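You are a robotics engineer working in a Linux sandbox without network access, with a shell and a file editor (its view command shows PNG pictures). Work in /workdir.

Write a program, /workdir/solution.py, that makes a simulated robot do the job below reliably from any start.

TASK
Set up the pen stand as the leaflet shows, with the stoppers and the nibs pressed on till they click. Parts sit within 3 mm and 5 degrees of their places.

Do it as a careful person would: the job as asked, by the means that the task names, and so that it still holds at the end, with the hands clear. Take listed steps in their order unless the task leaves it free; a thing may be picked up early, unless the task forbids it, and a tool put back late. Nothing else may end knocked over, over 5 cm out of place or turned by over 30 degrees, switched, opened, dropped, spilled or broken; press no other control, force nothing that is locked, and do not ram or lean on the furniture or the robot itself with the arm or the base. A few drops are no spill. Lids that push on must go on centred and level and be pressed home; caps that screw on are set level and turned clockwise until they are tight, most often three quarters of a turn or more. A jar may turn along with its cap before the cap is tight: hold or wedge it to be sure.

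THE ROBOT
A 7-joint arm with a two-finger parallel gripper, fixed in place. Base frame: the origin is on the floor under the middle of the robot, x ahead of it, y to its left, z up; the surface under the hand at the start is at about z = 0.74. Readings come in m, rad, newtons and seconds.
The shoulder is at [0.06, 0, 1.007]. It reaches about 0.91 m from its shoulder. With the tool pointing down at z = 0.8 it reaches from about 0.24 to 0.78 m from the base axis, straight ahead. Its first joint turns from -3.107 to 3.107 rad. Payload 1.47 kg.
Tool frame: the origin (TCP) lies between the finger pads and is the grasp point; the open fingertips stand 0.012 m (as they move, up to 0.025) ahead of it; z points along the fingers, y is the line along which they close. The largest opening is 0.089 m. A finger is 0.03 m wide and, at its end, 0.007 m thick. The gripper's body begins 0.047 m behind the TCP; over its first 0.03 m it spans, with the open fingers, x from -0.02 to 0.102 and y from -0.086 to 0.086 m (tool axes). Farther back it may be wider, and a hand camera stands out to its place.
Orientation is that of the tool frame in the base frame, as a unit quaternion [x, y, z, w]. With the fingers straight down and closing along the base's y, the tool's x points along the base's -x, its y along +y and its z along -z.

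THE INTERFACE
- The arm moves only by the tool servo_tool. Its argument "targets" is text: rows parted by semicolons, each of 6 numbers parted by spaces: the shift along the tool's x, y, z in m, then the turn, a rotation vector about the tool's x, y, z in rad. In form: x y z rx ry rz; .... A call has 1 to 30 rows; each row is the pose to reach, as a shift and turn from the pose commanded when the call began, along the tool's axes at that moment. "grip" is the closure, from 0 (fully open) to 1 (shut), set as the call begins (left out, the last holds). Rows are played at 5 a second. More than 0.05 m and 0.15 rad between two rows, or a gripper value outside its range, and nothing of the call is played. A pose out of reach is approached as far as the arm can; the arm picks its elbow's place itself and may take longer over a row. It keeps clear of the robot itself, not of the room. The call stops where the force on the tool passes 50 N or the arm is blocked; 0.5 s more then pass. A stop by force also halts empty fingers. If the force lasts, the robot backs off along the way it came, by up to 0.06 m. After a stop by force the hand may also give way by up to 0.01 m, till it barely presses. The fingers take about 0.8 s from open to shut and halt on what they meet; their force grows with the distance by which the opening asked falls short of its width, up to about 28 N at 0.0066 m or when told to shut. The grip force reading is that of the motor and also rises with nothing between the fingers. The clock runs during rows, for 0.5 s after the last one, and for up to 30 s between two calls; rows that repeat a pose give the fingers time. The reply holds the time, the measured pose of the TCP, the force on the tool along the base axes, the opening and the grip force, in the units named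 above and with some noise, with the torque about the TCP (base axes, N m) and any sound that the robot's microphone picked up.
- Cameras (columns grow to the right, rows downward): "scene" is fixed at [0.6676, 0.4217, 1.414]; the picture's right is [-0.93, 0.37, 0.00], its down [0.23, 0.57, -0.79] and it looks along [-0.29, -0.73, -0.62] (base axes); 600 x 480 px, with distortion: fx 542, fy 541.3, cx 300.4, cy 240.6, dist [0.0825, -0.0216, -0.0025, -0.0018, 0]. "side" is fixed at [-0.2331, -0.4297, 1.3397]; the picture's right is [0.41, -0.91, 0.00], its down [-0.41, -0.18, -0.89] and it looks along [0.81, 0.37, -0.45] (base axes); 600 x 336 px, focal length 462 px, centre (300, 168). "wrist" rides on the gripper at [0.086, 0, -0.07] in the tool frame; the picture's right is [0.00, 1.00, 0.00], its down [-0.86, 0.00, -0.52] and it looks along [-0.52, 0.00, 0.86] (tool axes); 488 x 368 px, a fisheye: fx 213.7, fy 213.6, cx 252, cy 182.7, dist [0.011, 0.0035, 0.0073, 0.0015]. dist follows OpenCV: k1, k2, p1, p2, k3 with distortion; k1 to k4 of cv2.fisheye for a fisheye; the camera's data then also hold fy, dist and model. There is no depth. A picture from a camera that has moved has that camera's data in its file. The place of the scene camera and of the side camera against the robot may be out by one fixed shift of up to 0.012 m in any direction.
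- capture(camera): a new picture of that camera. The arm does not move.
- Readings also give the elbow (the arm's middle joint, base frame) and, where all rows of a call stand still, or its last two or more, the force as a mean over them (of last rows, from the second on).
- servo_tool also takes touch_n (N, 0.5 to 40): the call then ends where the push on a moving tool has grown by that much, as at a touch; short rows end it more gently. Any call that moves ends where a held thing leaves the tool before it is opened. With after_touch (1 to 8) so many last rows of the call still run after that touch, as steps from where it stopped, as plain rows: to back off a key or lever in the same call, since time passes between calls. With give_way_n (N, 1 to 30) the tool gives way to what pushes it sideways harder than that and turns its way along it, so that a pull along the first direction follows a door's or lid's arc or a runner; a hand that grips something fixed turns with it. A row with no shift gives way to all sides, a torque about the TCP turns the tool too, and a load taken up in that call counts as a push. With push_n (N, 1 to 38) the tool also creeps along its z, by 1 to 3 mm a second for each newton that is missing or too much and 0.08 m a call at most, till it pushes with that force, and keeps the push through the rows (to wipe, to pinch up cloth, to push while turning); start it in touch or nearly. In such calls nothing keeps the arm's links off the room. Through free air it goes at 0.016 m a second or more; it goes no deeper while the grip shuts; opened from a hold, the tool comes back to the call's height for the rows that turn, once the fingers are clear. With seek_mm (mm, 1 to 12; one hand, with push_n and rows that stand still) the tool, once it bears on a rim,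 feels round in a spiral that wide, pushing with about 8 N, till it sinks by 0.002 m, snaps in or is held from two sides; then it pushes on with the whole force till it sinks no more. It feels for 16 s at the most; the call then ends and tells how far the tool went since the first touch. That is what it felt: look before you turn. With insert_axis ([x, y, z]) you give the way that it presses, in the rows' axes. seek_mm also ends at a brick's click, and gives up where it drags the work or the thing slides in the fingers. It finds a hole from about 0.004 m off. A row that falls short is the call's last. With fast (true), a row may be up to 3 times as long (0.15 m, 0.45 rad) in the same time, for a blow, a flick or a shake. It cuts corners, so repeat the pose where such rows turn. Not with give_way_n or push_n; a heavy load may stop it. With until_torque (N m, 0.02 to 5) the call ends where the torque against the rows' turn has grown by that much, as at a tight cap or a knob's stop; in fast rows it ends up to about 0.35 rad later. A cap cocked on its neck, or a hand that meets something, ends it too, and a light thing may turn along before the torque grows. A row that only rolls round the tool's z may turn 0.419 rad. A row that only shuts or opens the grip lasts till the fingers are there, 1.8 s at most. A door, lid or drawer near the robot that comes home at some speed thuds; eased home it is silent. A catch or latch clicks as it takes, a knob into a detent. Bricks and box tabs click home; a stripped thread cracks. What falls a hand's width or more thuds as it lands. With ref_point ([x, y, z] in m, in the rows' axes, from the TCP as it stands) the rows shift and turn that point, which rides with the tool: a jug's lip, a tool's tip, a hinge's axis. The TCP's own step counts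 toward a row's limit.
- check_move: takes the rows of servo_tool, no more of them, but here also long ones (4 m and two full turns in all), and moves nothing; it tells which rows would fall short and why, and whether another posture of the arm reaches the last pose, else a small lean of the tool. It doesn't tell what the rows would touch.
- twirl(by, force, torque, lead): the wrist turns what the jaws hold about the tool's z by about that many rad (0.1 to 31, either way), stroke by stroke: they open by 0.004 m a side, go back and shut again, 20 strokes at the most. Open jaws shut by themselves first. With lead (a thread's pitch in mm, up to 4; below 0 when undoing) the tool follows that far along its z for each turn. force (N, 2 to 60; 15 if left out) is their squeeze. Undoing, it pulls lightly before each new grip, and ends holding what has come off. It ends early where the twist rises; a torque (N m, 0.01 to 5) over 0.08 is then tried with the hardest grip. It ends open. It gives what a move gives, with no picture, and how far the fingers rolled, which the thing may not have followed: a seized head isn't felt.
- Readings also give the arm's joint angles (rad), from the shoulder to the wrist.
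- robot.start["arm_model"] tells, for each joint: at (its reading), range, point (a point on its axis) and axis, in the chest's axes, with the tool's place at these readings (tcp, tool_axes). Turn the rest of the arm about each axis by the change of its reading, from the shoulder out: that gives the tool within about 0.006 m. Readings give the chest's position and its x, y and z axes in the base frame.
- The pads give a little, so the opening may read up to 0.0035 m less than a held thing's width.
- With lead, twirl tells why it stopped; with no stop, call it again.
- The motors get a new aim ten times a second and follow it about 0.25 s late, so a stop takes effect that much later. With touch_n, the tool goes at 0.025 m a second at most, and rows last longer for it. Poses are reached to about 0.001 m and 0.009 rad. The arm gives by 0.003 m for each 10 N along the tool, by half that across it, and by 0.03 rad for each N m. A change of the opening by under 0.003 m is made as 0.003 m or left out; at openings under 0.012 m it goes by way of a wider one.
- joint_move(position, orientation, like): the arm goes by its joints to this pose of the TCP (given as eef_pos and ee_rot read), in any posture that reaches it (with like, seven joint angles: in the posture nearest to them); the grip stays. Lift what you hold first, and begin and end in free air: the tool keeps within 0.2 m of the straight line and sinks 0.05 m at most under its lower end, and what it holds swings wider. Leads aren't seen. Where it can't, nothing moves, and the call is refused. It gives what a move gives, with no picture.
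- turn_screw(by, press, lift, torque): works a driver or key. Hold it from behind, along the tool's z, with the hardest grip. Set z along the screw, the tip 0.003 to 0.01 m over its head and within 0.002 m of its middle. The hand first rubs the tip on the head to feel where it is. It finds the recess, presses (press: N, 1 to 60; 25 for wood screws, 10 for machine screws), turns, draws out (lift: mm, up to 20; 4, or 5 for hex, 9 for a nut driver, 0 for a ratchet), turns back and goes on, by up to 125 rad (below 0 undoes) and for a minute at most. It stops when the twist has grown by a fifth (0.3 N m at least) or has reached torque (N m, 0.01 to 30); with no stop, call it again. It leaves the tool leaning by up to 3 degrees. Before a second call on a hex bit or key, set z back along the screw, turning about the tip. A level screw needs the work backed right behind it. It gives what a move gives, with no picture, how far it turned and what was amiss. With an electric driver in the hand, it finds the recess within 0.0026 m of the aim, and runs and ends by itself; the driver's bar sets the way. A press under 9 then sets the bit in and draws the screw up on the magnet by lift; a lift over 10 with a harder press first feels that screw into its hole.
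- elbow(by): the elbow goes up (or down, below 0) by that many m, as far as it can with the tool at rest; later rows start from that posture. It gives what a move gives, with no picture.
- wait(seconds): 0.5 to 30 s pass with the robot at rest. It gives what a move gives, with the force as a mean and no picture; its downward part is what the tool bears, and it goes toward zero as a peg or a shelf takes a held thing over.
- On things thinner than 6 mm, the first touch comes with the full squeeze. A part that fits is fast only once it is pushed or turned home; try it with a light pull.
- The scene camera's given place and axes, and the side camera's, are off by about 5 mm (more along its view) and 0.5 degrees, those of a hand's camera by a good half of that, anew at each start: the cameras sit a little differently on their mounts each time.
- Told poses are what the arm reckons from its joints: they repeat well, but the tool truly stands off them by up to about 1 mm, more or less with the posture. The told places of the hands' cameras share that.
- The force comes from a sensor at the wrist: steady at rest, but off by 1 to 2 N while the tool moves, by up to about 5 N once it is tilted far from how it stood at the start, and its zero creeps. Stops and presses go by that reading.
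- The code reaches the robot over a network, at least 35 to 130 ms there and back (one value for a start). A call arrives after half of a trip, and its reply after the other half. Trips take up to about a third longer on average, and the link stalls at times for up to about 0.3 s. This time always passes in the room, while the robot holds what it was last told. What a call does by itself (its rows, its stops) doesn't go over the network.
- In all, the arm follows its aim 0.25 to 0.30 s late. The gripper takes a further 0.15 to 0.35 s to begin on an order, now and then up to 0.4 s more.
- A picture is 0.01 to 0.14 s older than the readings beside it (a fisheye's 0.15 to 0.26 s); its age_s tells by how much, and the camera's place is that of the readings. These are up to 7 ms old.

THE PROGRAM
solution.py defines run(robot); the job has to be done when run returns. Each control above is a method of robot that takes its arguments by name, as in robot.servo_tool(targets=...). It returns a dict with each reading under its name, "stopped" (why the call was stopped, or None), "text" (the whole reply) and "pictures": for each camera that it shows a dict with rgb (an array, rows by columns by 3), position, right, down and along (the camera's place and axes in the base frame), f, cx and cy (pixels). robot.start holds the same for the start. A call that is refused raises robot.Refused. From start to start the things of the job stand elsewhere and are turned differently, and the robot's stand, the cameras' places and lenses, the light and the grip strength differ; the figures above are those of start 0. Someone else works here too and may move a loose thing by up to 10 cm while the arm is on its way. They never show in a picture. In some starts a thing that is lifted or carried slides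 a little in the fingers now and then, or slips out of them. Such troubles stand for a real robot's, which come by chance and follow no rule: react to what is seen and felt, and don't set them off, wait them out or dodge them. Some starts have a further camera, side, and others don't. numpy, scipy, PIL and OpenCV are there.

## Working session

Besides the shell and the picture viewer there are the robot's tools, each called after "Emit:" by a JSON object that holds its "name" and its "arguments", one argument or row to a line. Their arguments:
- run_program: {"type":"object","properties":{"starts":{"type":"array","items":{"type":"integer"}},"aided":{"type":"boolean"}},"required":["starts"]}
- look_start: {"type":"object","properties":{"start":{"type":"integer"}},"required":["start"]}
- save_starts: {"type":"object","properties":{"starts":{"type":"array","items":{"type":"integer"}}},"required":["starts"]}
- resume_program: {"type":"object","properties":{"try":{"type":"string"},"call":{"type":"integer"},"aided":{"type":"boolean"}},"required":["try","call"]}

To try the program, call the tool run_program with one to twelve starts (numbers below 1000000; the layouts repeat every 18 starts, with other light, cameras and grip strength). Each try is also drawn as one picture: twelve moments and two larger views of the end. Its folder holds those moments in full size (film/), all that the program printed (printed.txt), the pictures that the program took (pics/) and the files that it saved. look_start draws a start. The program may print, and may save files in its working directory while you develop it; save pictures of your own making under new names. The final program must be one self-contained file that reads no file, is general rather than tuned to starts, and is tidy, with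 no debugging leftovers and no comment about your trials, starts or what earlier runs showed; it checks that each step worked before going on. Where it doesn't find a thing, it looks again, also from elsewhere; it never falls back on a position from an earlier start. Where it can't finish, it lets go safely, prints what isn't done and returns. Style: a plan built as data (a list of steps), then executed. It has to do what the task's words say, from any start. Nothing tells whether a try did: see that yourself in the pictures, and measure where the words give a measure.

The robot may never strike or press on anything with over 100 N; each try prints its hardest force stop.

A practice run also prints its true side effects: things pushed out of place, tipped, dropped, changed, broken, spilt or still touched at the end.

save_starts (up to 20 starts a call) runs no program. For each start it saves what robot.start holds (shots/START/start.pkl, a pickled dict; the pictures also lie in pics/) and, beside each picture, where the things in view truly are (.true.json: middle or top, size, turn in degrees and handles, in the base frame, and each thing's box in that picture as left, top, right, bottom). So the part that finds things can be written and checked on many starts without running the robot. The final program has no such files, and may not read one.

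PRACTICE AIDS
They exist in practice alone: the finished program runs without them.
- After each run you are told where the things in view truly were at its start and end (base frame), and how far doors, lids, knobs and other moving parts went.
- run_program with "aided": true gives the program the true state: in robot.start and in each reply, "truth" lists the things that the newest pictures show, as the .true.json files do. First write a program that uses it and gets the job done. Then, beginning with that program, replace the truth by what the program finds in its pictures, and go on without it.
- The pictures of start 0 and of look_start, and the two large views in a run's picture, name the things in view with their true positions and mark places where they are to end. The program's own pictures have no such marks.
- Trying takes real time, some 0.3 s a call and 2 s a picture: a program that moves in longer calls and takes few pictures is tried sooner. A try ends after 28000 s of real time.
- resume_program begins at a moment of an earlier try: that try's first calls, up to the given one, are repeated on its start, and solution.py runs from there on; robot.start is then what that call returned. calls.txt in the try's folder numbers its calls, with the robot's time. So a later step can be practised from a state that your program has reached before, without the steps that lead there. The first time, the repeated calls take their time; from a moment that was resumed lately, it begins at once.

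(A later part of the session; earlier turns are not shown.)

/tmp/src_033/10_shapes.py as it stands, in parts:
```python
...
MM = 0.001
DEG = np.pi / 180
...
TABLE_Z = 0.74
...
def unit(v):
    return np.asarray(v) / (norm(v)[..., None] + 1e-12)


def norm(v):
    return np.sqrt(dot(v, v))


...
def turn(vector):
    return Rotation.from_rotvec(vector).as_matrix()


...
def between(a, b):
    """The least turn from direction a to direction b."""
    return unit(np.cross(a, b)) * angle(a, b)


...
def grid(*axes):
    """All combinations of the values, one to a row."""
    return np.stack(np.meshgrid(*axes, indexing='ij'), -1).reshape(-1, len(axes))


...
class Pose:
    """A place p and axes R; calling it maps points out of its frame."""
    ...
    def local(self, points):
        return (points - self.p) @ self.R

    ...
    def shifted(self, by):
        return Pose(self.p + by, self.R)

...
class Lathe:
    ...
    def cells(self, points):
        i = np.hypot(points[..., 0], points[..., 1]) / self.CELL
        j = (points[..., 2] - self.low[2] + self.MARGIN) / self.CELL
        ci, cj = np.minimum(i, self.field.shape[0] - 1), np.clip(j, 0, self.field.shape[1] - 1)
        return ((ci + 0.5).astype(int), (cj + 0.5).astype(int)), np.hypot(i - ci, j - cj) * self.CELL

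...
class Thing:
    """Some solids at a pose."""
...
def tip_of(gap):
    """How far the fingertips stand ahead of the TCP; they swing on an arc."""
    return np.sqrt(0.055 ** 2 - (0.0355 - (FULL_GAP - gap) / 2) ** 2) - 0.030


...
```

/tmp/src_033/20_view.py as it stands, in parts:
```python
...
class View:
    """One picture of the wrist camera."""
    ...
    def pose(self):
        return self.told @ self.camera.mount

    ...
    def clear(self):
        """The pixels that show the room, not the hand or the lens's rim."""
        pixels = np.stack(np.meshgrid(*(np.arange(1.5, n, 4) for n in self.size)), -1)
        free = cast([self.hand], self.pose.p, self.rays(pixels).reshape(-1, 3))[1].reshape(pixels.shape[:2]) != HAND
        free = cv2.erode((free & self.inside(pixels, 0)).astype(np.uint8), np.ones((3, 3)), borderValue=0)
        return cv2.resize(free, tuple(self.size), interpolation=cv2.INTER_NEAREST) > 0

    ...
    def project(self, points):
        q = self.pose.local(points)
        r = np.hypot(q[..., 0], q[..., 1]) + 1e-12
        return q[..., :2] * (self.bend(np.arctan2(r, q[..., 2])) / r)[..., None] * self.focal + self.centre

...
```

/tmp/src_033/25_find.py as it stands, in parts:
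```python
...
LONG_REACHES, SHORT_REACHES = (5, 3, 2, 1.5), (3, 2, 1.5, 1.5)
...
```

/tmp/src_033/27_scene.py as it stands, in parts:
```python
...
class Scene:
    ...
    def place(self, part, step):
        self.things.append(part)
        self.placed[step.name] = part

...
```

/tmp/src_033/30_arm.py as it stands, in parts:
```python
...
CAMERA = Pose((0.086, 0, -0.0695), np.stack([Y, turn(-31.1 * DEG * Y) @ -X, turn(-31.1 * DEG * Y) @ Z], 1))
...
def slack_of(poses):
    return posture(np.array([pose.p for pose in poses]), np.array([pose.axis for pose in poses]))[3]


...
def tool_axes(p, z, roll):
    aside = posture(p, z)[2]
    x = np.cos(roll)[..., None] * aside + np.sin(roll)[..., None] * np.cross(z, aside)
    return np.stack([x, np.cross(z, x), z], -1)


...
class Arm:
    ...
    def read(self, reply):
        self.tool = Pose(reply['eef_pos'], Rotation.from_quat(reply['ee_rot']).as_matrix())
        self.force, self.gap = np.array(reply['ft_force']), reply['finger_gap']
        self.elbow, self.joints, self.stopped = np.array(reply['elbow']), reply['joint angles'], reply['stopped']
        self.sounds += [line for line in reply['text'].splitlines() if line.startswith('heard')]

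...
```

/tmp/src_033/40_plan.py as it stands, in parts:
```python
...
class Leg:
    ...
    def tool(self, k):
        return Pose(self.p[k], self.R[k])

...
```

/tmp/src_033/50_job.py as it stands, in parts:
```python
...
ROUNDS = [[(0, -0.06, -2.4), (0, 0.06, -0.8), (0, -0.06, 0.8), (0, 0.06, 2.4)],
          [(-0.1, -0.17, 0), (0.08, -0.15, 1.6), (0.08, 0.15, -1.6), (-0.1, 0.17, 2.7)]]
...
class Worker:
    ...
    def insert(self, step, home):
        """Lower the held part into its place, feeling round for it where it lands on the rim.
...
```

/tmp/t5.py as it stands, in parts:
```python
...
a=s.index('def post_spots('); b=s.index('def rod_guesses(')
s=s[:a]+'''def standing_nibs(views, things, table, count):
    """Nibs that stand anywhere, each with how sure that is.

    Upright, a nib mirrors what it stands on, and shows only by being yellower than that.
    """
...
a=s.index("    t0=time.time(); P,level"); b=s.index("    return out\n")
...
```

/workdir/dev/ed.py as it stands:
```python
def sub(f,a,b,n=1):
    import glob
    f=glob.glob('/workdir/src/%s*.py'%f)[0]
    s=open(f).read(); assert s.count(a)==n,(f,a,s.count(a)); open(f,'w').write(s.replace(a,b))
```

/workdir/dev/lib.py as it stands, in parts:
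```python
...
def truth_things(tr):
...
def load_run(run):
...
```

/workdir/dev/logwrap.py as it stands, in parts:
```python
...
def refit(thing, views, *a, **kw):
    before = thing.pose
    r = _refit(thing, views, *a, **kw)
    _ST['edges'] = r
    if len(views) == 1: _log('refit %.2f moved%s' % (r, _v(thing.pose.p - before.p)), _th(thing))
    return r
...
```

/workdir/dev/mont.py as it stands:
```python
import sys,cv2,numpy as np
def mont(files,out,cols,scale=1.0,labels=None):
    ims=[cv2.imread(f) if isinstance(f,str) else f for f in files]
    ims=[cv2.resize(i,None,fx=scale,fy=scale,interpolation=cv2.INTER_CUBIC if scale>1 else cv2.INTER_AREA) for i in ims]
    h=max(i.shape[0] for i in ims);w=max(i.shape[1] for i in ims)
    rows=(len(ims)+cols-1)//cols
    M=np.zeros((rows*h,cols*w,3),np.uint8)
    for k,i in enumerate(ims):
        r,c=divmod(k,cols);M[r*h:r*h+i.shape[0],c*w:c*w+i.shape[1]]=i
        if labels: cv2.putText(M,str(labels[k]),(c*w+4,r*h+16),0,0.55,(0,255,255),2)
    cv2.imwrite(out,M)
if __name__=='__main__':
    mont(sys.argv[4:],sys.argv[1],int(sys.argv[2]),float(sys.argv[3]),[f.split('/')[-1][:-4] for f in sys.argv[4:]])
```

```bash
cd /workdir && cat > dev/h3.py <<'E'
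import sys,re; sys.path.insert(0,'dev')
from lib import *
from multiprocessing import Pool
num=lambda s:np.array(s.split(),float)
KIND=sys.argv[1]
def cases(run):
    if not os.path.exists(f'runs/{run}/trace.txt'): return []
    L=open(f'runs/{run}/trace.txt').read().splitlines(); out=[]; lay=False
    for i,l in enumerate(L):
        m=re.match(r' *> take (\w+ holder|\w+)@\(.*?\) t([\d.]+)',l)
        if m: kind=m[1]; lay=KIND in kind and 150>float(m[2])>30
        if lay and '> inspect_hold' in l:
            n=int(re.search(r'#(\d+) capture',L[i+1])[1])
            m=next(re.match(r' *hold \((.*?)\) \((.*?)\)',x) for x in L[i:i+12] if x.strip().startswith('hold'))
            out.append((run,kind,n,num(m[1])*MM,num(m[2])))
    return out
def variant(part, view, others, pads, tips, bys, s0, sw, margin, enough):
    down, pivot, hinge = -Z @ part.pose.R, part.pose.local(pads.p), pads.R[:, 1] @ part.pose.R
    moves = [(by, 0) for by in (2.5, 5, 7.5, 10)] + [(by, s*tip) for tip in tips for s in (1,-1) for by in bys]
    nudges = [Pose(pivot + by * MM * down, turn(tip * DEG * hinge)) @ Pose(-pivot) for by, tip in moves]
    across = unit(np.cross(pads.R[:, 1], Z))
    sigma = [s0 * MM, 0.25 * MM, 1 * MM, 0.002, sw, 0.002]
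    axes = np.stack([across, np.cross(Z, across), Z], 1)
    return refit(part, [view], others, (sigma, axes), nudges, SHORT_REACHES, enough=enough, margin=margin)
VAR=[((8,16),(0,4),0.25,0.02,0.15,0.75),((4,8,12,16),(0,4),1,0.02,0.15,0.75),((4,8,12,16),(0,3,-3),1,0.02,0.15,0.75),((4,8,12,16),(0,3,-3),1.5,0.03,0.2,0.7)]
def one(c):
    run,kind,n,p,ax=c; V=load_run(run); v=V[n]; tool=v.tool
    tr=truth_things(v.truth); b=tool@Pose(p,turn(between(Z,unit(ax)))); me=[t for t in tr if t.kind==kind]
    if not me: return None
    me=min(me,key=lambda t:norm(t.truth['centre']-Thing(kind,b).middle)); others=[t for t in tr if t is not me and t.truth['tilt']<5]
    pads=tool.shifted(tool.axis*(tip_of(v.c['gap'])-7*MM)); out=[b.tilt/DEG-me.truth['tilt']]
    for var in VAR:
        part=Thing(kind,b); sh=variant(part,v,others,pads,*var); out.append((part.pose.tilt if sh>0.4 else b.tilt)/DEG-me.truth['tilt'])
    return run,n,180-tool.tilt/DEG,np.array(out)
if __name__=='__main__':
    runs=[os.path.basename(r) for a in sys.argv[2:] for r in sorted(glob.glob(f'runs/{a}*'))]; A=[]
    with Pool(2) as P:
        for s in P.imap(one,[c for r in runs for c in cases(r)]):
            if s:
                A.append(s[3])
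                if np.abs(s[3]).max()>2.5: print(s[0],s[1],int(s[2]),s[3].round(1))
    print(len(A),np.sqrt((np.array(A)**2).mean(0)))
E
export OMP_NUM_THREADS=1 OPENBLAS_NUM_THREADS=1; timeout 280 python3 dev/h3.py holder 031 032;  timeout 280 python3 dev/h3.py inkwell 028 032
```

```text
031_start235 243 1 [3.3 3.3 3.3 3.3 3.3]
031_start235 247 89 [-2.8 -2.5 -2.5 -2.5 -2.4]
031_start235 249 89 [-2.6 -2.5 -2.5 -2.5 -2.1]
031_start239 174 90 [-2.7 -2.6 -2.4 -2.4 -2.2]
031_start239 176 90 [-2.8 -2.7 -2.6 -2.6 -2.5]
032_start240 266 1 [-1.  -0.8 -1.2 -5.5 -1.3]
032_start243 277 12 [7.  7.3 7.1 7.1 7. ]
032_start243 281 83 [-7.7 -7.7 -0.4  0.5  0.7]
032_start243 283 84 [-7.8 -7.8  7.7  0.5  1.1]
032_start246 236 4 [-0.1  0.2 -1.  -4.3 -0.4]
032_start251 445 65 [-9.6 -1.5  1.8  2.1  2. ]
032_start251 447 65 [-10.8  -2.1   1.2   1.4   1.2]
42 [3.198  2.3265 1.9539 1.8879 1.5354]
028_start205 62 36 [10.7 11.3 10.9 10.9 11. ]
028_start205 100 39 [-3.3 -2.7 -2.9 -2.9 -2.8]
028_start205 103 49 [-3.4 -2.  -2.4 -2.4 -2.2]
028_start205 145 35 [5.4 5.4 5.5 5.5 5.5]
028_start208 58 40 [15.5 15.2 15.2 15.2 15. ]
028_start208 62 51 [-14.2 -14.3 -14.1 -14.1 -13.9]
028_start209 43 32 [-2.1 -2.7 -1.6 -1.6  0.7]
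028_start212 99 44 [-7.2 -7.  -6.9 -6.9 -6.9]
028_start212 103 38 [-6.9 -7.1 -7.3 -7.3 -7.8]
028_start213 46 49 [6.  5.7 5.9 5.9 5.9]
028_start214 63 54 [13.  12.7 12.8 12.8 12.6]
028_start215 62 47 [-2.3 -2.8 -2.6 -2.6 -2. ]
032_start241 72 38 [4.3 4.4 4.4 4.4 4.4]
032_start241 75 42 [-4.3 -4.5 -4.4 -4.4 -4.4]
032_start241 108 33 [-2.6 -2.2 -2.3 -2.3 -2.3]
032_start241 112 44 [-2.4 -2.1 -2.4 -2.4 -2.5]
032_start241 127 40 [-7.5 -7.  -7.1 -7.1 -6.5]
032_start241 129 28 [-6.9 -6.5 -6.5 -6.5 -6. ]
51 [4.6572 4.6028 4.5747 4.5747 4.5206]
```

```bash
cd /workdir && python3 - <<'E'
import sys; sys.path.insert(0,'dev')
from ed import sub
sub('25','''    moves = [(by, 0) for by in (2.5, 5, 7.5, 10)] + [(by, tip) for by in (0, 4) for tip in (8, -8, 16, -16) if swings]
''','''    moves = [*grid((2.5, 5, 7.5, 10), [0]), *grid((0, 3, -3), (4, -4, 8, -8, 12, -12, 16, -16) * swings)]
''')
sub('25','''    sigma = [0.25 * MM, 0.25 * MM, 1 * MM, 0.002, 0.02 if swings else 0.002, 0.002]
    axes = np.stack([across, np.cross(Z, across), Z], 1)
    return refit(part, [view], others, (sigma, axes), nudges, SHORT_REACHES, enough=0.75, margin=0.15) > 0.4
''','''    aside, swing, margin = (1.5 * MM, 0.03, 0.2) if swings else (0.25 * MM, 0.002, 0.15)
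    sigma = [aside, 0.25 * MM, 1 * MM, 0.002, swing, 0.002], np.stack([across, np.cross(Z, across), Z], 1)
    return refit(part, [view], others, sigma, nudges, SHORT_REACHES, 0.9 - margin, margin) > 0.4
''')
sub('50',"swings = self.lay and self.part.kind == 'inkwell'","swings = self.lay and self.part.kind != 'stopper'")
E
for r in runs/03[0-2]*; do grep -nE "> take nib.* t9[0-9]|> take nib.* t8[0-9]|> check_seated .* nib|nib is not seen|nib is not where" $r/trace.txt | grep -A3 -E "take nib" | sed -E "s/ T\(cost ([0-9.]+) pick[^t]*t([0-9]+) place[^t]*t([0-9]+).*/ c\1 pick\2 place\3/; s/ cpu.*//; s/ +/ /g" | uniq | sed "s|^|$(basename $r) |" | cut -c1-150; done | grep -v "^\S* --"
```

```text
030_start220 772: > take nib@(605.6 1.1 783.8) t90.0 h-88 [err(0.6 0.1 0.8) t75 y12] c13.7 pick120 place150
030_start220 868: > check_seated right nib nib@(611.1 165.7 912.3) t0.5 h91 [err(0.1 1.7 -13.7) t14 y-43]
030_start220 881: ! the nib is not where it was
030_start220 882: ! the nib is not where it was
030_start220 930: > take nib@(633.1 382.5 743.8) t90.0 h133 [err(-0.9 0.5 -0.2) t90 y43] c25.5 pick180 place90
030_start220 1033: > check_seated right nib nib@(612.8 163.9 915.4) t0.5 h-124 [err(2.8 -2.1 -16.6) t0 y-136]
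030_start220 1074: > check_seated right nib nib@(610.4 163.9 910.6) t1.2 h-126 [err(-1.6 -0.1 -3.4) t0 y-137]
031_start229 781: > take nib@(478.0 79.4 783.8) t90.0 h35 [err(0.0 -1.6 -0.2) t90 y-58] c25.4 pick180 place90
031_start229 887: > check_seated right nib nib@(532.2 159.1 912.5) t0.0 h23 [err(-0.8 4.1 -23.5) t0 y37]
031_start229 924: > check_seated right nib nib@(530.6 157.2 911.0) t1.2 h23 [err(-1.4 -0.8 -3.0) t0 y36]
031_start231 648: > take nib@(626.3 113.0 768.9) t0.0 h-120 [err(-1.7 -4.0 11.9) t82 y29] c10.0 pick174 place174
031_start231 774: > check_seated left nib nib@(629.2 281.7 912.7) t0.3 h-93 [err(-0.8 -1.3 -22.3) t0 y-94]
031_start231 937: ! the nib is not where it was
031_start231 938: ! the nib is not where it was
031_start233 696: > take nib@(633.3 162.3 753.7) t90.0 h125 [err(0.3 -0.7 -0.3) t90 y-143] c25.3 pick180 place90
031_start233 786: > take nib@(525.6 195.8 753.7) t90.0 h-26 [err(0.6 0.8 -0.3) t90 y64] c25.4 pick180 place90
031_start233 932: > check_seated right nib nib@(629.6 243.2 912.0) t0.3 h-116 [err(3.6 -1.8 -23.0) t0 y35]
031_start233 971: > check_seated right nib nib@(627.4 243.1 911.2) t0.9 h-116 [err(-1.6 0.1 -2.8) t1 y35]
031_start233 976: ! the right nib is not seen in its place
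031_start234 635: > take nib@(486.2 -181.6 753.7) t90.0 h-177 [err(0.2 1.4 -0.3) t90 y-87] c25.4 pick180 place90
031_start234 710: > check_seated right nib nib@(526.6 -86.3 914.2) t0.4 h132 [err(0.6 -0.3 -19.8) t0 y149]
031_start234 744: > check_seated right nib nib@(525.7 -87.6 911.8) t0.8 h134 [err(-1.3 -0.6 -2.2) t0 y148]
031_start235 844: > take nib@(568.2 18.1 783.8) t90.0 h-7 [err(-0.8 -0.9 -0.2) t90 y-97] c25.4 pick180 place90
031_start235 880: > take nib@(564.9 19.9 783.8) t90.0 h170 [err(-4.1 0.9 -0.2) t90 y-97] c25.3 pick180 place90
031_start235 916: > take nib@(567.8 19.4 783.8) t90.0 h-8 [err(-1.2 0.4 -0.2) t90 y-97] c25.4 pick180 place90
031_start235 997: > check_seated right nib nib@(630.5 216.5 915.5) t0.1 h25 [err(1.5 -0.5 -17.5) t0 y-147]
031_start235 1035: > check_seated right nib nib@(628.2 216.7 911.9) t1.3 h25 [err(-1.8 0.7 -2.1) t0 y-150]
032_start240 1002: > take nib@(440.1 -149.5 783.8) t90.0 h118 [err(0.1 -1.5 -0.2) t90 y-150] c25.3 pick180 place90
032_start240 1104: > take nib@(420.6 -157.5 783.8) t90.0 h85 [err(-1.4 -0.5 -0.2) t90 y171] c20.9 pick121 place144
032_start240 1192: > check_seated left nib nib@(692.7 -108.5 911.7) t0.4 h-144 [err(-1.3 -0.5 -24.3) t2 y21]
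032_start240 1233: > check_seated left nib nib@(693.7 -108.6 910.9) t1.0 h-144 [err(-0.3 0.4 -3.1) t0 y26]
032_start240 1238: ! the left nib is not seen in its place
032_start240 1342: > take nib@(370.1 -222.7 743.8) t90.0 h88 [err(-0.9 -0.7 -0.2) t90 y174] c25.5 pick180 place90
032_start240 1430: > check_seated right nib nib@(591.3 -182.8 914.1) t0.1 h76 [err(2.3 4.2 -19.9) t2 y137]
032_start240 1466: > check_seated right nib nib@(590.0 -184.6 912.4) t1.1 h76 [err(-1.0 -0.6 -1.6) t0 y137]
032_start241 1550: > take nib@(790.9 117.6 759.0) t0.0 h160 [err(171.9 -75.4 -25.0) t90 y-126] c4.3 pick168 place168
032_start241 1558: ! the nib is not where it was
032_start241 1559: ! the nib is not where it was
032_start241 1862: > take nib@(790.2 115.5 759.0) t0.0 h179 [err(172.2 -77.5 -25.0) t90 y-126] c4.0 pick168 place168
032_start241 1870: ! the nib is not where it was
032_start241 1871: ! the nib is not where it was
032_start241 1960: > take nib@(617.2 192.8 783.8) t90.0 h-32 [err(-0.8 -0.2 -0.2) t90 y-126] c25.5 pick180 place90
032_start241 2077: > check_seated right nib nib@(672.8 294.7 912.7) t0.1 h-82 [err(-0.2 4.7 -22.3) t0 y-37]
032_start241 2115: > check_seated right nib nib@(672.8 292.3 911.9) t0.8 h-82 [err(-0.2 -1.7 -2.1) t0 y-37]
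032_start241 2120: ! the right nib is not seen in its place
032_start243 1158: > take nib@(575.2 19.3 783.8) t90.0 h-38 [err(3.2 -1.7 -0.2) t90 y-133] c26.2 pick180 place90
032_start243 1194: > take nib@(571.7 21.0 783.8) t90.0 h134 [err(-0.3 -0.0 -0.2) t90 y-133] c28.9 pick175 place90
032_start243 1283: > take nib@(568.3 -16.5 783.8) t90.0 h171 [err(-4.7 0.5 -0.2) t90 y77] c25.3 pick180 place90
032_start243 1366: > check_seated left nib nib@(715.8 83.1 922.5) t0.1 h-29 [err(-0.2 0.1 -1.5) t180 y-20]
032_start243 1371: ! the left nib is not seen in its place
032_start243 1372: ! the left nib is not seen in its place
032_start243 1428: > take nib@(494.3 -93.4 743.8) t90.0 h-57 [err(0.3 -1.4 -0.2) t90 y33] c25.5 pick180 place90
032_start243 1514: > check_seated left nib nib@(717.5 82.8 914.9) t0.2 h-180 [err(-0.5 1.8 -19.1) t0 y163]
032_start243 1557: > check_seated left nib nib@(718.4 82.2 910.5) t0.3 h-179 [err(1.4 0.2 -3.5) t0 y162]
032_start243 1793: > check_seated left nib nib@(717.1 81.8 907.1) t0.3 h-180 [err(0.1 -3.2 -26.9) t10 y131]
032_start246 943: > take nib@(558.4 177.8 753.7) t90.0 h-66 [err(-1.6 0.8 -0.3) t90 y24] c8.2 pick180 place180
032_start246 1099: > check_seated left nib nib@(678.2 269.9 912.8) t0.3 h-100 [err(-0.8 -0.1 -21.2) t1 y-107]
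032_start246 1107: > take nib@(546.8 124.1 753.7) t90.0 h90 [err(-0.2 0.1 -0.3) t90 y2] c25.9 pick180 place90
032_start246 1235: > check_seated right nib nib@(658.5 144.5 915.1) t0.2 h-35 [err(-1.5 1.5 -17.9) t0 y-76]
032_start246 1274: > check_seated right nib nib@(656.8 143.3 911.9) t0.2 h-35 [err(-1.2 -1.7 -2.1) t0 y-77]
032_start246 1279: ! the right nib is not seen in its place
032_start249 1027: > take nib@(516.9 144.5 753.7) t90.0 h-16 [err(-0.1 1.5 -0.3) t90 y75] c25.5 pick180 place90
032_start249 1138: > check_seated left nib nib@(625.0 287.1 911.2) t0.1 h32 [err(-1.0 1.1 -24.8) t0 y49]
032_start249 1143: ! the left nib is not seen in its place
032_start249 1144: ! the left nib is not seen in its place
032_start249 1200: > take nib@(505.4 96.3 783.8) t90.0 h2 [err(0.4 1.3 -0.2) t90 y93] c25.4 pick180 place90
032_start249 1306: > check_seated left nib nib@(629.2 283.3 914.4) t0.2 h32 [err(2.2 -1.7 -19.6) t3 y58]
032_start249 1345: > check_seated left nib nib@(627.9 285.1 911.2) t0.4 h33 [err(-0.1 2.1 -2.8) t0 y57]
032_start249 1400: > take nib@(590.5 279.5 792.9) t0.0 h20 [err(-9.5 -8.5 14.9) t90 y-52] c9.4 pick156 place156
032_start249 1620: ! the nib is not where it was
032_start249 1621: ! the nib is not where it was
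032_start252 963: > take nib@(413.5 -74.8 753.7) t90.0 h-87 [err(0.5 0.2 -0.3) t90 y179] c25.6 pick180 place90
032_start252 1063: > take nib@(422.7 -72.7 753.7) t90.0 h-89 [err(-1.3 0.3 -0.3) t90 y3] c25.6 pick180 place90
032_start252 1152: > take nib@(496.3 3.9 753.7) t90.0 h-44 [err(1.3 0.9 -0.3) t90 y44] c25.6 pick180 place90
032_start252 1245: > check_seated left nib nib@(613.2 -182.0 914.5) t0.1 h133 [err(0.2 2.0 -19.5) t0 y117]
032_start252 1281: > check_seated left nib nib@(612.9 -182.5 912.1) t0.5 h133 [err(-0.1 -0.5 -1.9) t0 y117]
032_start252 1289: > take nib@(370.1 -271.7 743.8) t90.0 h-65 [err(0.1 0.3 -0.2) t90 y-154] c25.5 pick180 place90
032_start252 1384: > check_seated right nib nib@(525.7 -87.8 913.4) t0.4 h-108 [err(-1.3 -2.8 -21.6) t0 y-118]
032_start252 1419: > check_seated right nib nib@(525.7 -86.0 911.3) t0.9 h-108 [err(-1.3 1.0 -2.7) t0 y-119]
032_start255 1044: > take nib@(411.5 206.2 768.9) t0.0 h40 [err(0.5 -3.8 14.9) t90 y-11] c2.6 pick180 place180
032_start255 1052: ! the nib is not where it was
032_start255 1053: ! the nib is not where it was
032_start255 1107: > take nib@(770.6 39.9 759.0) t0.0 h-140 [err(276.6 -21.1 15.0) t90 y7] c11.4 pick162 place162
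032_start255 1114: ! the nib is not where it was
032_start255 1115: ! the nib is not where it was
032_start255 1206: > take nib@(410.6 210.4 753.7) t90.0 h-107 [err(-0.4 0.4 -0.3) t90 y-11] c25.5 pick180 place90
032_start255 1294: > take nib@(389.8 323.5 753.7) t90.0 h-5 [err(-0.2 -0.5 -0.3) t90 y84] c25.6 pick180 place90
032_start255 1374: > check_seated left nib nib@(467.9 254.5 914.8) t0.1 h127 [err(-1.1 3.5 -18.2) t1 y-160]
032_start255 1410: > check_seated left nib nib@(468.4 254.4 911.4) t0.7 h128 [err(0.4 0.4 -2.6) t0 y-161]
032_start255 1418: > take nib@(494.7 59.9 743.8) t90.0 h-84 [err(0.7 -1.1 -0.2) t90 y7] c25.4 pick180 place90
032_start255 1508: > check_seated right nib nib@(593.8 270.8 914.2) t0.1 h-158 [err(-1.2 2.8 -19.8) t0 y-141]
032_start255 1549: > check_seated right nib nib@(593.9 270.0 910.6) t1.1 h-157 [err(-0.1 -1.0 -3.4) t0 y-142]
```

```bash
cd /workdir && sed -n 1095,1143p runs/032_start249/trace.txt | grep -vE "colour|> (inspect|check_surr)|capture" | cut -c1-175; echo; sed -n 1283,1312p runs/032_start243/trace.txt | cut -c1-175; grep -n "black holder@" runs/032_start241/trace.txt | tail -3 | cut -c1-160; grep -n "INJ\|^ *! " runs/032_start241/trace.txt | uniq -f1 | cut -c1-100
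```

```text
   #395 t816 r2  (615.1 304.9 930.3) lean90 j(-0.2 -1.2 1.8 2.2) F(0.3 -0.9 0.1) gap8.0 gf28  
   #396 t817 r2  (615.7 305.7 929.3) lean90 j(-0.2 -1.2 1.8 2.2) F(0.2 -0.9 0.1) gap8.0 gf28  
   #397 t819 r10 touch_n=2 (615.4 305.0 918.0) lean90 j(-0.2 -1.2 1.8 2.2) F(0.2 -0.8 0.5) gap8.0 gf28 stopped in row 6: the force on the tool changed by as much as was aske 
   #398 t820 r2  (615.4 305.1 929.1) lean90 j(-0.2 -1.2 1.8 2.2) F(0.2 -0.9 0.1) gap8.0 gf28  
   #399 t821 r2  (617.3 304.2 930.0) lean90 j(-0.2 -1.2 1.8 2.2) F(0.1 -0.9 0.2) gap8.0 gf28  
   #400 t823 r10 touch_n=2 (617.2 304.2 917.8) lean90 j(-0.2 -1.2 1.8 2.2) F(0.2 -0.8 1.0) gap8.0 gf28 stopped in row 6: the force on the tool changed by as much as was aske 
   #401 t824 r2  (617.2 304.2 929.6) lean90 j(-0.2 -1.2 1.8 2.2) F(0.3 -0.9 0.1) gap8.0 gf28  
   #402 t825 r2  (614.5 303.8 929.7) lean90 j(-0.2 -1.2 1.8 2.2) F(0.3 -0.9 0.1) gap8.0 gf28  
   #403 t826 r2  (614.6 303.8 929.7) lean90 j(-0.2 -1.2 1.8 2.2) F(0.3 -1.0 0.0) gap8.0 gf28  
   #404 t827 r2  (615.2 302.6 929.7) lean89 j(-0.2 -1.2 1.8 2.2) F(0.1 -1.0 0.1) gap8.0 gf28  
   #405 t829 r10 touch_n=2 (615.8 302.4 918.0) lean90 j(-0.2 -1.2 1.8 2.2) F(0.3 -0.8 0.8) gap8.0 gf27 stopped in row 7: the force on the tool changed by as much as was aske 
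   #406 t830 r2  (615.5 302.3 929.0) lean90 j(-0.2 -1.2 1.8 2.2) F(0.2 -0.8 0.0) gap8.0 gf28  
   #407 t831 r2  (613.9 304.1 930.3) lean90 j(-0.2 -1.2 1.8 2.2) F(0.1 -0.9 0.1) gap8.0 gf28  
   #408 t832 r2  (614.7 303.8 930.4) lean90 j(-0.2 -1.2 1.8 2.2) F(0.3 -0.6 0.0) gap8.0 gf28  
   #409 t834 r10 touch_n=2 (614.2 303.8 918.2) lean90 j(-0.2 -1.2 1.8 2.2) F(0.1 -0.8 1.0) gap8.0 gf28 stopped in row 7: the force on the tool changed by as much as was aske 
   #410 t835 r2  (614.4 303.6 929.5) lean90 j(-0.2 -1.2 1.8 2.2) F(0.2 -0.8 -0.1) gap8.0 gf28  
   #411 t836 r2  (616.1 305.1 929.3) lean90 j(-0.2 -1.2 1.8 2.2) F(0.1 -0.8 0.2) gap8.0 gf28  
   #412 t837 r2  (616.8 306.1 930.0) lean90 j(-0.2 -1.2 1.8 2.2) F(0.0 -0.8 0.1) gap8.0 gf28  
   #413 t838 r2  (616.7 306.1 930.2) lean90 j(-0.2 -1.2 1.8 2.2) F(0.0 -0.8 0.2) gap8.0 gf28  
   #414 t840 r10 touch_n=2 (617.3 305.2 918.0) lean90 j(-0.2 -1.2 1.8 2.2) F(0.0 -0.8 1.0) gap8.0 gf28 stopped in row 6: the force on the tool changed by as much as was aske 
   #415 t841 r2  (617.2 305.0 929.3) lean90 j(-0.2 -1.2 1.8 2.2) F(0.1 -0.8 0.0) gap8.0 gf28  
   #416 t842 r2  (615.2 305.9 930.5) lean90 j(-0.2 -1.2 1.8 2.2) F(0.2 -1.0 0.0) gap8.0 gf28  
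   #417 t843 r2  (615.6 306.7 929.3) lean90 j(-0.2 -1.2 1.8 2.2) F(0.1 -0.8 0.1) gap8.0 gf28  
   #418 t844 r2  (616.1 305.4 929.2) lean90 j(-0.2 -1.2 1.8 2.2) F(0.1 -0.9 0.2) gap8.0 gf28  
   #419 t846 r9 touch_n=2 (616.3 305.9 917.7) lean90 j(-0.2 -1.2 1.8 2.2) F(0.3 -0.8 1.0) gap8.0 gf28 stopped in row 6: the force on the tool changed by as much as was aske 
   #420 t846 r2  (616.0 305.8 929.7) lean90 j(-0.2 -1.2 1.8 2.2) F(0.3 -0.8 0.1) gap8.0 gf28  
   #421 t848 r2  (616.9 302.9 929.5) lean90 j(-0.2 -1.2 1.8 2.2) F(0.2 -0.8 0.2) gap8.0 gf28  
   #422 t850 r10 touch_n=2 (617.6 302.9 917.9) lean90 j(-0.2 -1.2 1.8 2.2) F(0.3 -0.9 1.0) gap8.0 gf27 stopped in row 7: the force on the tool changed by as much as was aske 
   #423 t850 r2  (617.2 302.8 929.5) lean90 j(-0.2 -1.2 1.8 2.2) F(0.2 -0.9 0.2) gap8.0 gf28  
   #424 t852 r2  (614.3 306.3 929.7) lean90 j(-0.2 -1.2 1.8 2.2) F(0.2 -0.9 0.2) gap8.0 gf28  
   #425 t852 r2  (614.1 305.2 929.6) lean90 j(-0.2 -1.2 1.8 2.2) F(0.2 -0.8 0.2) gap8.0 gf28  
   #426 t854 r2  (615.3 305.7 929.7) lean90 j(-0.2 -1.2 1.8 2.2) F(0.1 -0.9 0.0) gap8.0 gf28  
   #427 t855 r10 touch_n=2 (614.7 306.2 917.9) lean90 j(-0.2 -1.2 1.8 2.2) F(0.1 -0.8 1.1) gap8.0 gf28 stopped in row 7: the force on the tool changed by as much as was aske 
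   #428 t856 r2  (614.2 305.7 929.4) lean90 j(-0.2 -1.2 1.8 2.2) F(0.2 -0.9 0.0) gap8.0 gf28  
   #429 t857 r2  (614.8 302.3 929.7) lean90 j(-0.2 -1.2 1.8 2.2) F(0.2 -0.8 0.1) gap8.0 gf28  
   #430 t859 r10 touch_n=2 (614.7 302.8 918.0) lean90 j(-0.2 -1.2 1.8 2.2) F(0.1 -0.8 1.1) gap8.0 gf28 stopped in row 6: the force on the tool changed by as much as was aske 
   #431 t860 r2  (614.5 302.4 929.6) lean90 j(-0.2 -1.2 1.8 2.2) F(0.1 -0.7 0.0) gap8.0 gf28  
   #432 t861 r2  (613.4 305.1 929.3) lean90 j(-0.2 -1.2 1.8 2.2) F(0.2 -0.9 0.1) gap8.0 gf28  
   #433 t864 r10 touch_n=2 (613.5 305.5 909.0) lean90 j(-0.2 -1.2 1.8 2.2) F(0.1 -0.8 0.9) gap8.0 gf28 stopped in row 10: the force on the tool changed by as much as was ask 
  > release  cpu843
   #434 t865 r1 grip=0.843 (613.5 305.4 909.0) lean90 j(-0.2 -1.2 1.8 2.2) F(0.2 -0.9 0.2) gap14.1 gf0  ['heard: thud']
   #435 t867 r6  (613.7 305.1 953.7) lean90 j(-0.2 -1.2 1.8 2.1) F(0.1 -0.8 0.0) gap14.1 gf0  
   = nib@(625.0 287.1 911.2) t0.1 h32 [err(-1.0 1.1 -24.8) t0 y49]
  > check_seated left nib nib@(625.0 287.1 911.2) t0.1 h32 [err(-1.0 1.1 -24.8) t0 y49] cpu845
   refit 0.28 moved(-0.5 -1.2 0.0) nib@(626.7 284.5 913.5) t0.1 h32 [err(26.7 -3.5 135.5) t90 y-52]
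   confirm 0.04 
   !  the left nib is not seen in its place

 > take nib@(568.3 -16.5 783.8) t90.0 h171 [err(-4.7 0.5 -0.2) t90 y77] T(cost 25.3 pick (570.3 -16.8 805.8)t180 place (706.7 63.8 911.4)t90 goal (717.5 83.0 894.4)t0 w8.0) Tr
  #437 t978 r1 grip=0.775 (493.6 -90.8 811.5) lean0 j(-0.3 0.1 0.6 -2.4) F(-0.7 0.8 -1.2) gap20.1 gf0  
  #438 t984 r28  (570.6 -16.7 851.1) lean0 j(-0.5 0.2 0.8 -0.0) F(-0.8 0.5 -1.2) gap20.1 gf0  
  #439 capture
  colour nib 0.99 0.59 0.99 357
  colour nib 0.97 0.55 0.96 337
  colour nib 0.96 0.57 0.96 395
  colour nib 0.97 0.54 0.95 343
  colour nib 0.98 0.60 0.98 384
  colour nib 0.93 0.52 0.85 302
  colour nib 0.93 0.50 0.83 343
  colour nib 0.94 0.54 0.85 303
  colour nib 0.91 0.41 0.88 373
  colour nib 0.88 0.36 0.85 350
  colour nib 0.95 0.55 0.95 395
  colour nib 0.86 0.29 0.82 355
  colour nib 0.98 0.60 0.99 388
  colour nib 0.96 0.57 0.92 313
  colour nib 0.98 0.59 0.96 361
  colour nib 0.97 0.58 0.95 329
  colour nib 0.99 0.65 0.98 344
  colour nib 0.99 0.64 0.97 324
  colour nib 0.98 0.59 0.94 382
  colour nib 0.99 0.61 0.97 327
  colour nib 0.92 0.46 0.78 360
  colour nib 0.87 0.35 0.64 292
  colour nib 0.92 0.47 0.79 328
  colour nib 0.89 0.42 0.70 292
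  refit 0.68 moved(0.0 -0.1 -0.0) nib@(565.1 -15.3 783.8) t90.0 h165 [err(-7.9 1.7 -0.2) t90 y77]
  colour nib 0.98 0.59 0.95 384
2173: confirm 0.00 e0.14 black holder@(654.0 420.4 838.3) t0.8 h-82 [err(-94.0 323.4 92.3) t89 y107]
2182: confirm 0.01 e0.12 black holder@(595.0 198.5 820.5) t0.0 h98 [err(-153.0 101.5 74.5) t89 y107]
2185: confirm 0.02 e0.16 black holder@(646.0 208.6 820.5) t0.0 h-82 [err(-102.0 111.6 74.5) t89 y107]
107: INJECTED DROP inkwell (758.0 309.0 839.0)
110: !  the inkwell is no longer between the fingers
450: INJECTED DROP stopper (521.9 312.4 865.0)
453: !  the stopper is no longer between the fingers
682: INJECTED DROP black holder (642.1 207.6 967.6)
685: !  the black holder is no longer between the fingers
763:  !  no black holder is in sight
764: !  no black holder is in sight
849:  !  no black holder is in sight
850: !  no black holder is in sight
935:  !  no black holder is in sight
936: !  no black holder is in sight
1017:  !  no black holder is in sight
1018: !  no black holder is in sight
1103:  !  no black holder is in sight
1104: !  no black holder is in sight
1192:  !  no black holder is in sight
1193: !  no black holder is in sight
1302: INJECTED DROP red holder (700.0 218.1 935.0)
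1305: !  the red holder is no longer between the fingers
1460: INJECTED DROP nib (596.5 200.5 869.6)
1463: !  the nib is no longer between the fingers
1558:  !  the nib is not where it was
1559: !  the nib is not where it was
1667: INJECTED DROP nib (544.8 193.4 873.5)
1670: !  the nib is no longer between the fingers
1770: INJECTED DROP nib (546.9 198.4 906.1)
1773: !  the nib is no longer between the fingers
1870:  !  the nib is not where it was
1871: !  the nib is not where it was
2120:  !  the right nib is not seen in its place
2121: !  the right nib is not seen in its place
```

```bash
cd /workdir && cat > /tmp/q.py <<'E'
import sys; sys.path.insert(0,'dev')
from lib import *
V=load_run('032_start241')
L=open('runs/032_start241/trace.txt').read().splitlines()
import re
ns=[int(m[1]) for l in L[685:763] if (m:=re.search(r'#(\d+) capture',l))]
print(ns); ims=[]
for n in ns[:9]:
    v=V[n]; im=v.rgb[...,::-1].astype(np.uint8).copy(); q=v.project(np.array([0.748,0.097,0.746])); cv2.circle(im,tuple(int(x) for x in q),35,(0,0,255),1); ims.append(im)
cv2.imwrite('/tmp/a.png',np.vstack([np.hstack(ims[i:i+3]) for i in (0,3,6)]))
E
timeout 200 python3 /tmp/q.py
```

```text
[266, 269, 271, 274, 277, 279, 281, 283]Traceback (most recent call last):
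  File "/tmp/q.py", line 10, in <module>
    cv2.imwrite('/tmp/a.png',np.vstack([np.hstack(ims[i:i+3]) for i in (0,3,6)]))
                             ~~~~~~~~~^^^^^^^^^^^^^^^^^^^^^^^^^^^^^^^^^^^^^^^^^^
    return _nx.concatenate(arrs, 0, dtype=dtype, casting=casting)
           ~~~~~~~~~~~~~~~^^^^^^^^^^^^^^^^^^^^^^^^^^^^^^^^^^^^^^^
ValueError: all the input array dimensions except for the concatenation axis must match exactly, but along dimension 1, the array at index 0 has size 1464 and the array at index 2 has size 976
```

View /tmp/a.png

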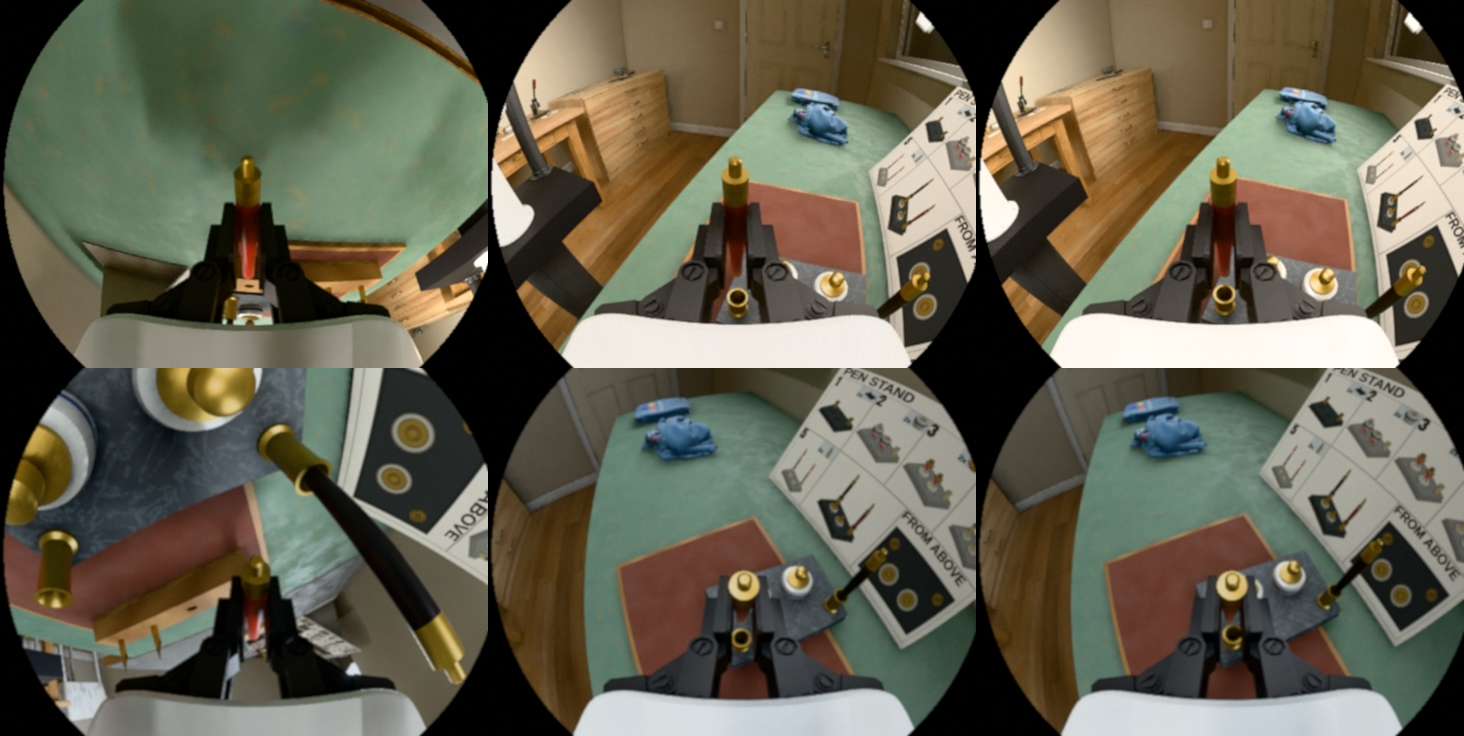

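```bash
cd /workdir && sed -i 's/^cv2.imwrite/ims+=[ims[0]*0]*(9-len(ims))\ncv2.imwrite/' /tmp/q.py && timeout 200 python3 /tmp/q.py
```

```text
[266, 269, 271, 274, 277, 279, 281, 283]
```

View /tmp/a.png

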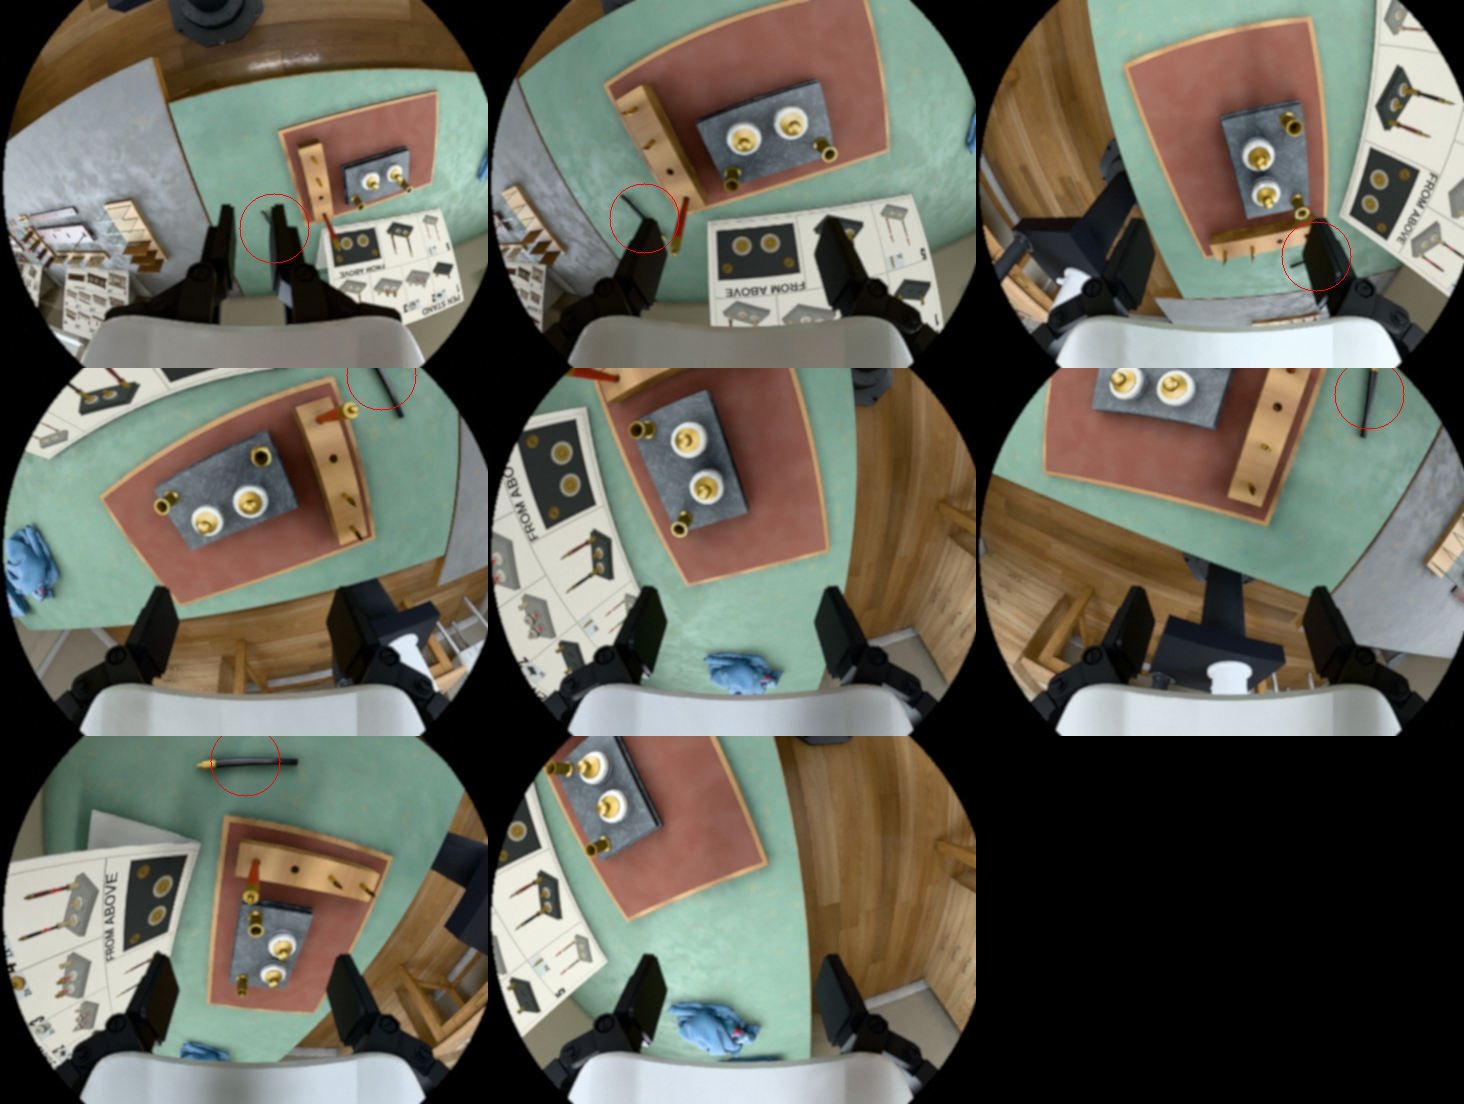

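```bash
cd /workdir && cat > dev/cov.py <<'E'
import sys; sys.path.insert(0,'dev')
from lib import *
V=load_run('032_start241'); v0=V[269]
def view_at(place,roll):
    for rise, inward in grid((0, 0.03, 0.07, 0.12), (0, 0.05, 0.1)):
        p = np.array(place) + rise * Z - inward * unit([*place[:2], 0])
        pose = Pose(p, tool_axes(p, -Z, np.array(roll)))
        if slack_of([pose])[0] > 0:
            v=View.__new__(View); v.__dict__.update(v0.__dict__); v.clear=v0.clear; v.told=pose@CAMERA; return v
boards=[(0.609,0.122),(0.611,0.192),(0.568,-0.071),(0.599,0.348),(0.513,0.205),(0.459,0.214)]
offs=grid(np.arange(-0.3,0.26,0.02),np.arange(-0.36,0.37,0.02),[0])
def cover(st):
    out=[]
    for b in boards:
        P=offs+(*b,TABLE_Z); v=view_at((b[0]+st[0],b[1]+st[1],st[3] if len(st)>3 else 0.965),st[2])
        if v is None: out.append(np.zeros(len(P))); continue
        d=norm(P-v.pose.p); out.append(v.clear[v.cells(P)]*np.clip((0.62-d)/0.2,0,1))
    return np.array(out)
W=np.array([(norm((offs+(*b,0))[:,:2])<0.82)&((offs+(*b,0))[:,0]>0.27) for b in boards])*np.exp(-(norm(offs)/0.33)**2)
def show(C):
    m=C[0].reshape(len(np.unique(offs[:,0])),-1)
    for r in m[::-2]: print(''.join('%d'%min(9,int(x+.5)) for x in r[::-1]))
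    print([round(float(((C>=k)*W).sum()/W.sum()),3) for k in (1.5,2.5,3.5)])
C=sum(cover(s) for r in ROUNDS[:2] for s in r); show(C)
cands=[(x,y,r) for x in (-0.2,-0.1,0,0.1) for y in (-0.28,-0.2,-0.1,0.1,0.2,0.28) for r in (-2.7,-2,-1.4,-0.7,0,0.7,1.4,2,2.7)]
CC=[cover(c) for c in cands]
f=lambda C:(W*np.minimum(C,4.5)**0.8).sum()
ch=[]
for i in range(4): ch.append(max(range(len(cands)),key=lambda k:f(C+sum(CC[j] for j in ch)+CC[k])-1e3*(k in ch)))
for it in range(3):
    for i in range(4):
        rest=ch[:i]+ch[i+1:]; ch[i]=max(range(len(cands)),key=lambda k:f(C+sum(CC[j] for j in rest)+CC[k])-1e3*(k in rest))
print([cands[k] for k in ch]); show(C+sum(CC[j] for j in ch))
E
timeout 500 python3 dev/cov.py
```

```text
1222233333344444444454454444332222211
2223333455555576776666655444442222220
2233334455677777777777765544443322221
2333344447777777777777777654443322200
3334455467777888888887777655532221100
2333555667788888888888888666644422111
2223456777788888888888888775444433221
1111355666678888888888776555555554433
1112245556777777778888765555555544433
1123244556666777778887666655555544433
2233335555666667788777666655555554433
2333345555566677776776666555555544333
2233334555566666565544445555555443332
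1223333455556664443322234455444432122
1122233333554454442222223334443321111
[0.969, 0.917, 0.848]
[(0, -0.1, 0), (-0.1, 0.2, 1.4), (0, -0.28, 1.4), (0.1, 0.1, 0)]
1222233333344444455565566665554433322
2334433455556787887777766566654443332
3355556676799999988888876667775555443
4555566779999999999999999987776554422
5556788799999999999999999988765554422
4566788999999999999999999999877755433
4556689999999999999999999998777766443
3344678999999999999999999788887777755
3345567889999999999999987777777777755
3346577778999999999999998877777777655
4455668877899999999999998877777665655
3455667777788889999999989877777655454
3345555677778888687767789877776554443
3344545566667776676655567677666543233
2334444434666665564555545545554432222
[0.999, 0.993, 0.971]
```

```bash
cd /workdir && python3 - <<'E'
import sys; sys.path.insert(0,'dev')
from ed import sub
sub('50','''(0.08, 0.15, -1.6), (-0.1, 0.17, 2.7)]]''','''(0.08, 0.15, -1.6), (-0.1, 0.17, 2.7)],
          [(-0.1, 0.22, 1.4), (0, -0.28, 1.4), (0, -0.1, 0), (0.1, 0.1, 0)]]''')
E
cat > dev/n2.py <<'E'
"""close looks at lying nibs"""
import sys,re; sys.path.insert(0,'dev')
from lib import *
def cases(run):
    L=open(f'runs/{run}/trace.txt').read().splitlines(); out=[]
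    for i,l in enumerate(L):
        m=re.match(r' *> take nib@\((.*?)\) t(90.0|89\.\d) h(-?\d+)',l)
        if m:
            n=next(int(k[1]) for x in L[i:i+9] if (k:=re.search(r'#(\d+) capture',x)))
            r=next(k for x in L[i:i+45] if (k:=re.search(r'refit ([\d.]+) .*nib@\((.*?)\) t[\d.]+ h(-?\d+) \[err\((.*?)\)',x)))
            out.append((run,n,np.array(m[1].split(),float)*MM,float(m[3]),np.array(r[2].split(),float)*MM,float(r[3]),np.array(r[4].split(),float)))
    return out
if __name__=='__main__':
    ims=[]
    for r in sorted(glob.glob('runs/03[0-2]*')):
        for run,n,p0,h0,p,h,err in cases(os.path.basename(r)):
            v=load_run(run)[n]; q=v.project(p).astype(int); im=cv2.resize(cv2.getRectSubPix(v.rgb[...,::-1].astype(np.uint8),(70,70),tuple(map(float,q))),None,fx=3,fy=3,interpolation=cv2.INTER_CUBIC)
            tip=(v.project(p+0.022*np.array([np.cos(h*DEG),np.sin(h*DEG),0]))-q+35)*3; cv2.circle(im,tuple(tip.astype(int)),3,(255,0,0),-1)
            cv2.putText(im,'%s %d %.0f'%(run[-3:],n,norm(err)),(2,14),0,.5,(255,255,255)); ims.append(im)
    ims+=[ims[0]*0]*(-len(ims)%7)
    cv2.imwrite('/tmp/a.png',np.vstack([np.hstack(ims[i:i+7]) for i in range(0,len(ims),7)]))
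E
timeout 300 python3 dev/n2.py
```

```text
(no output)
```

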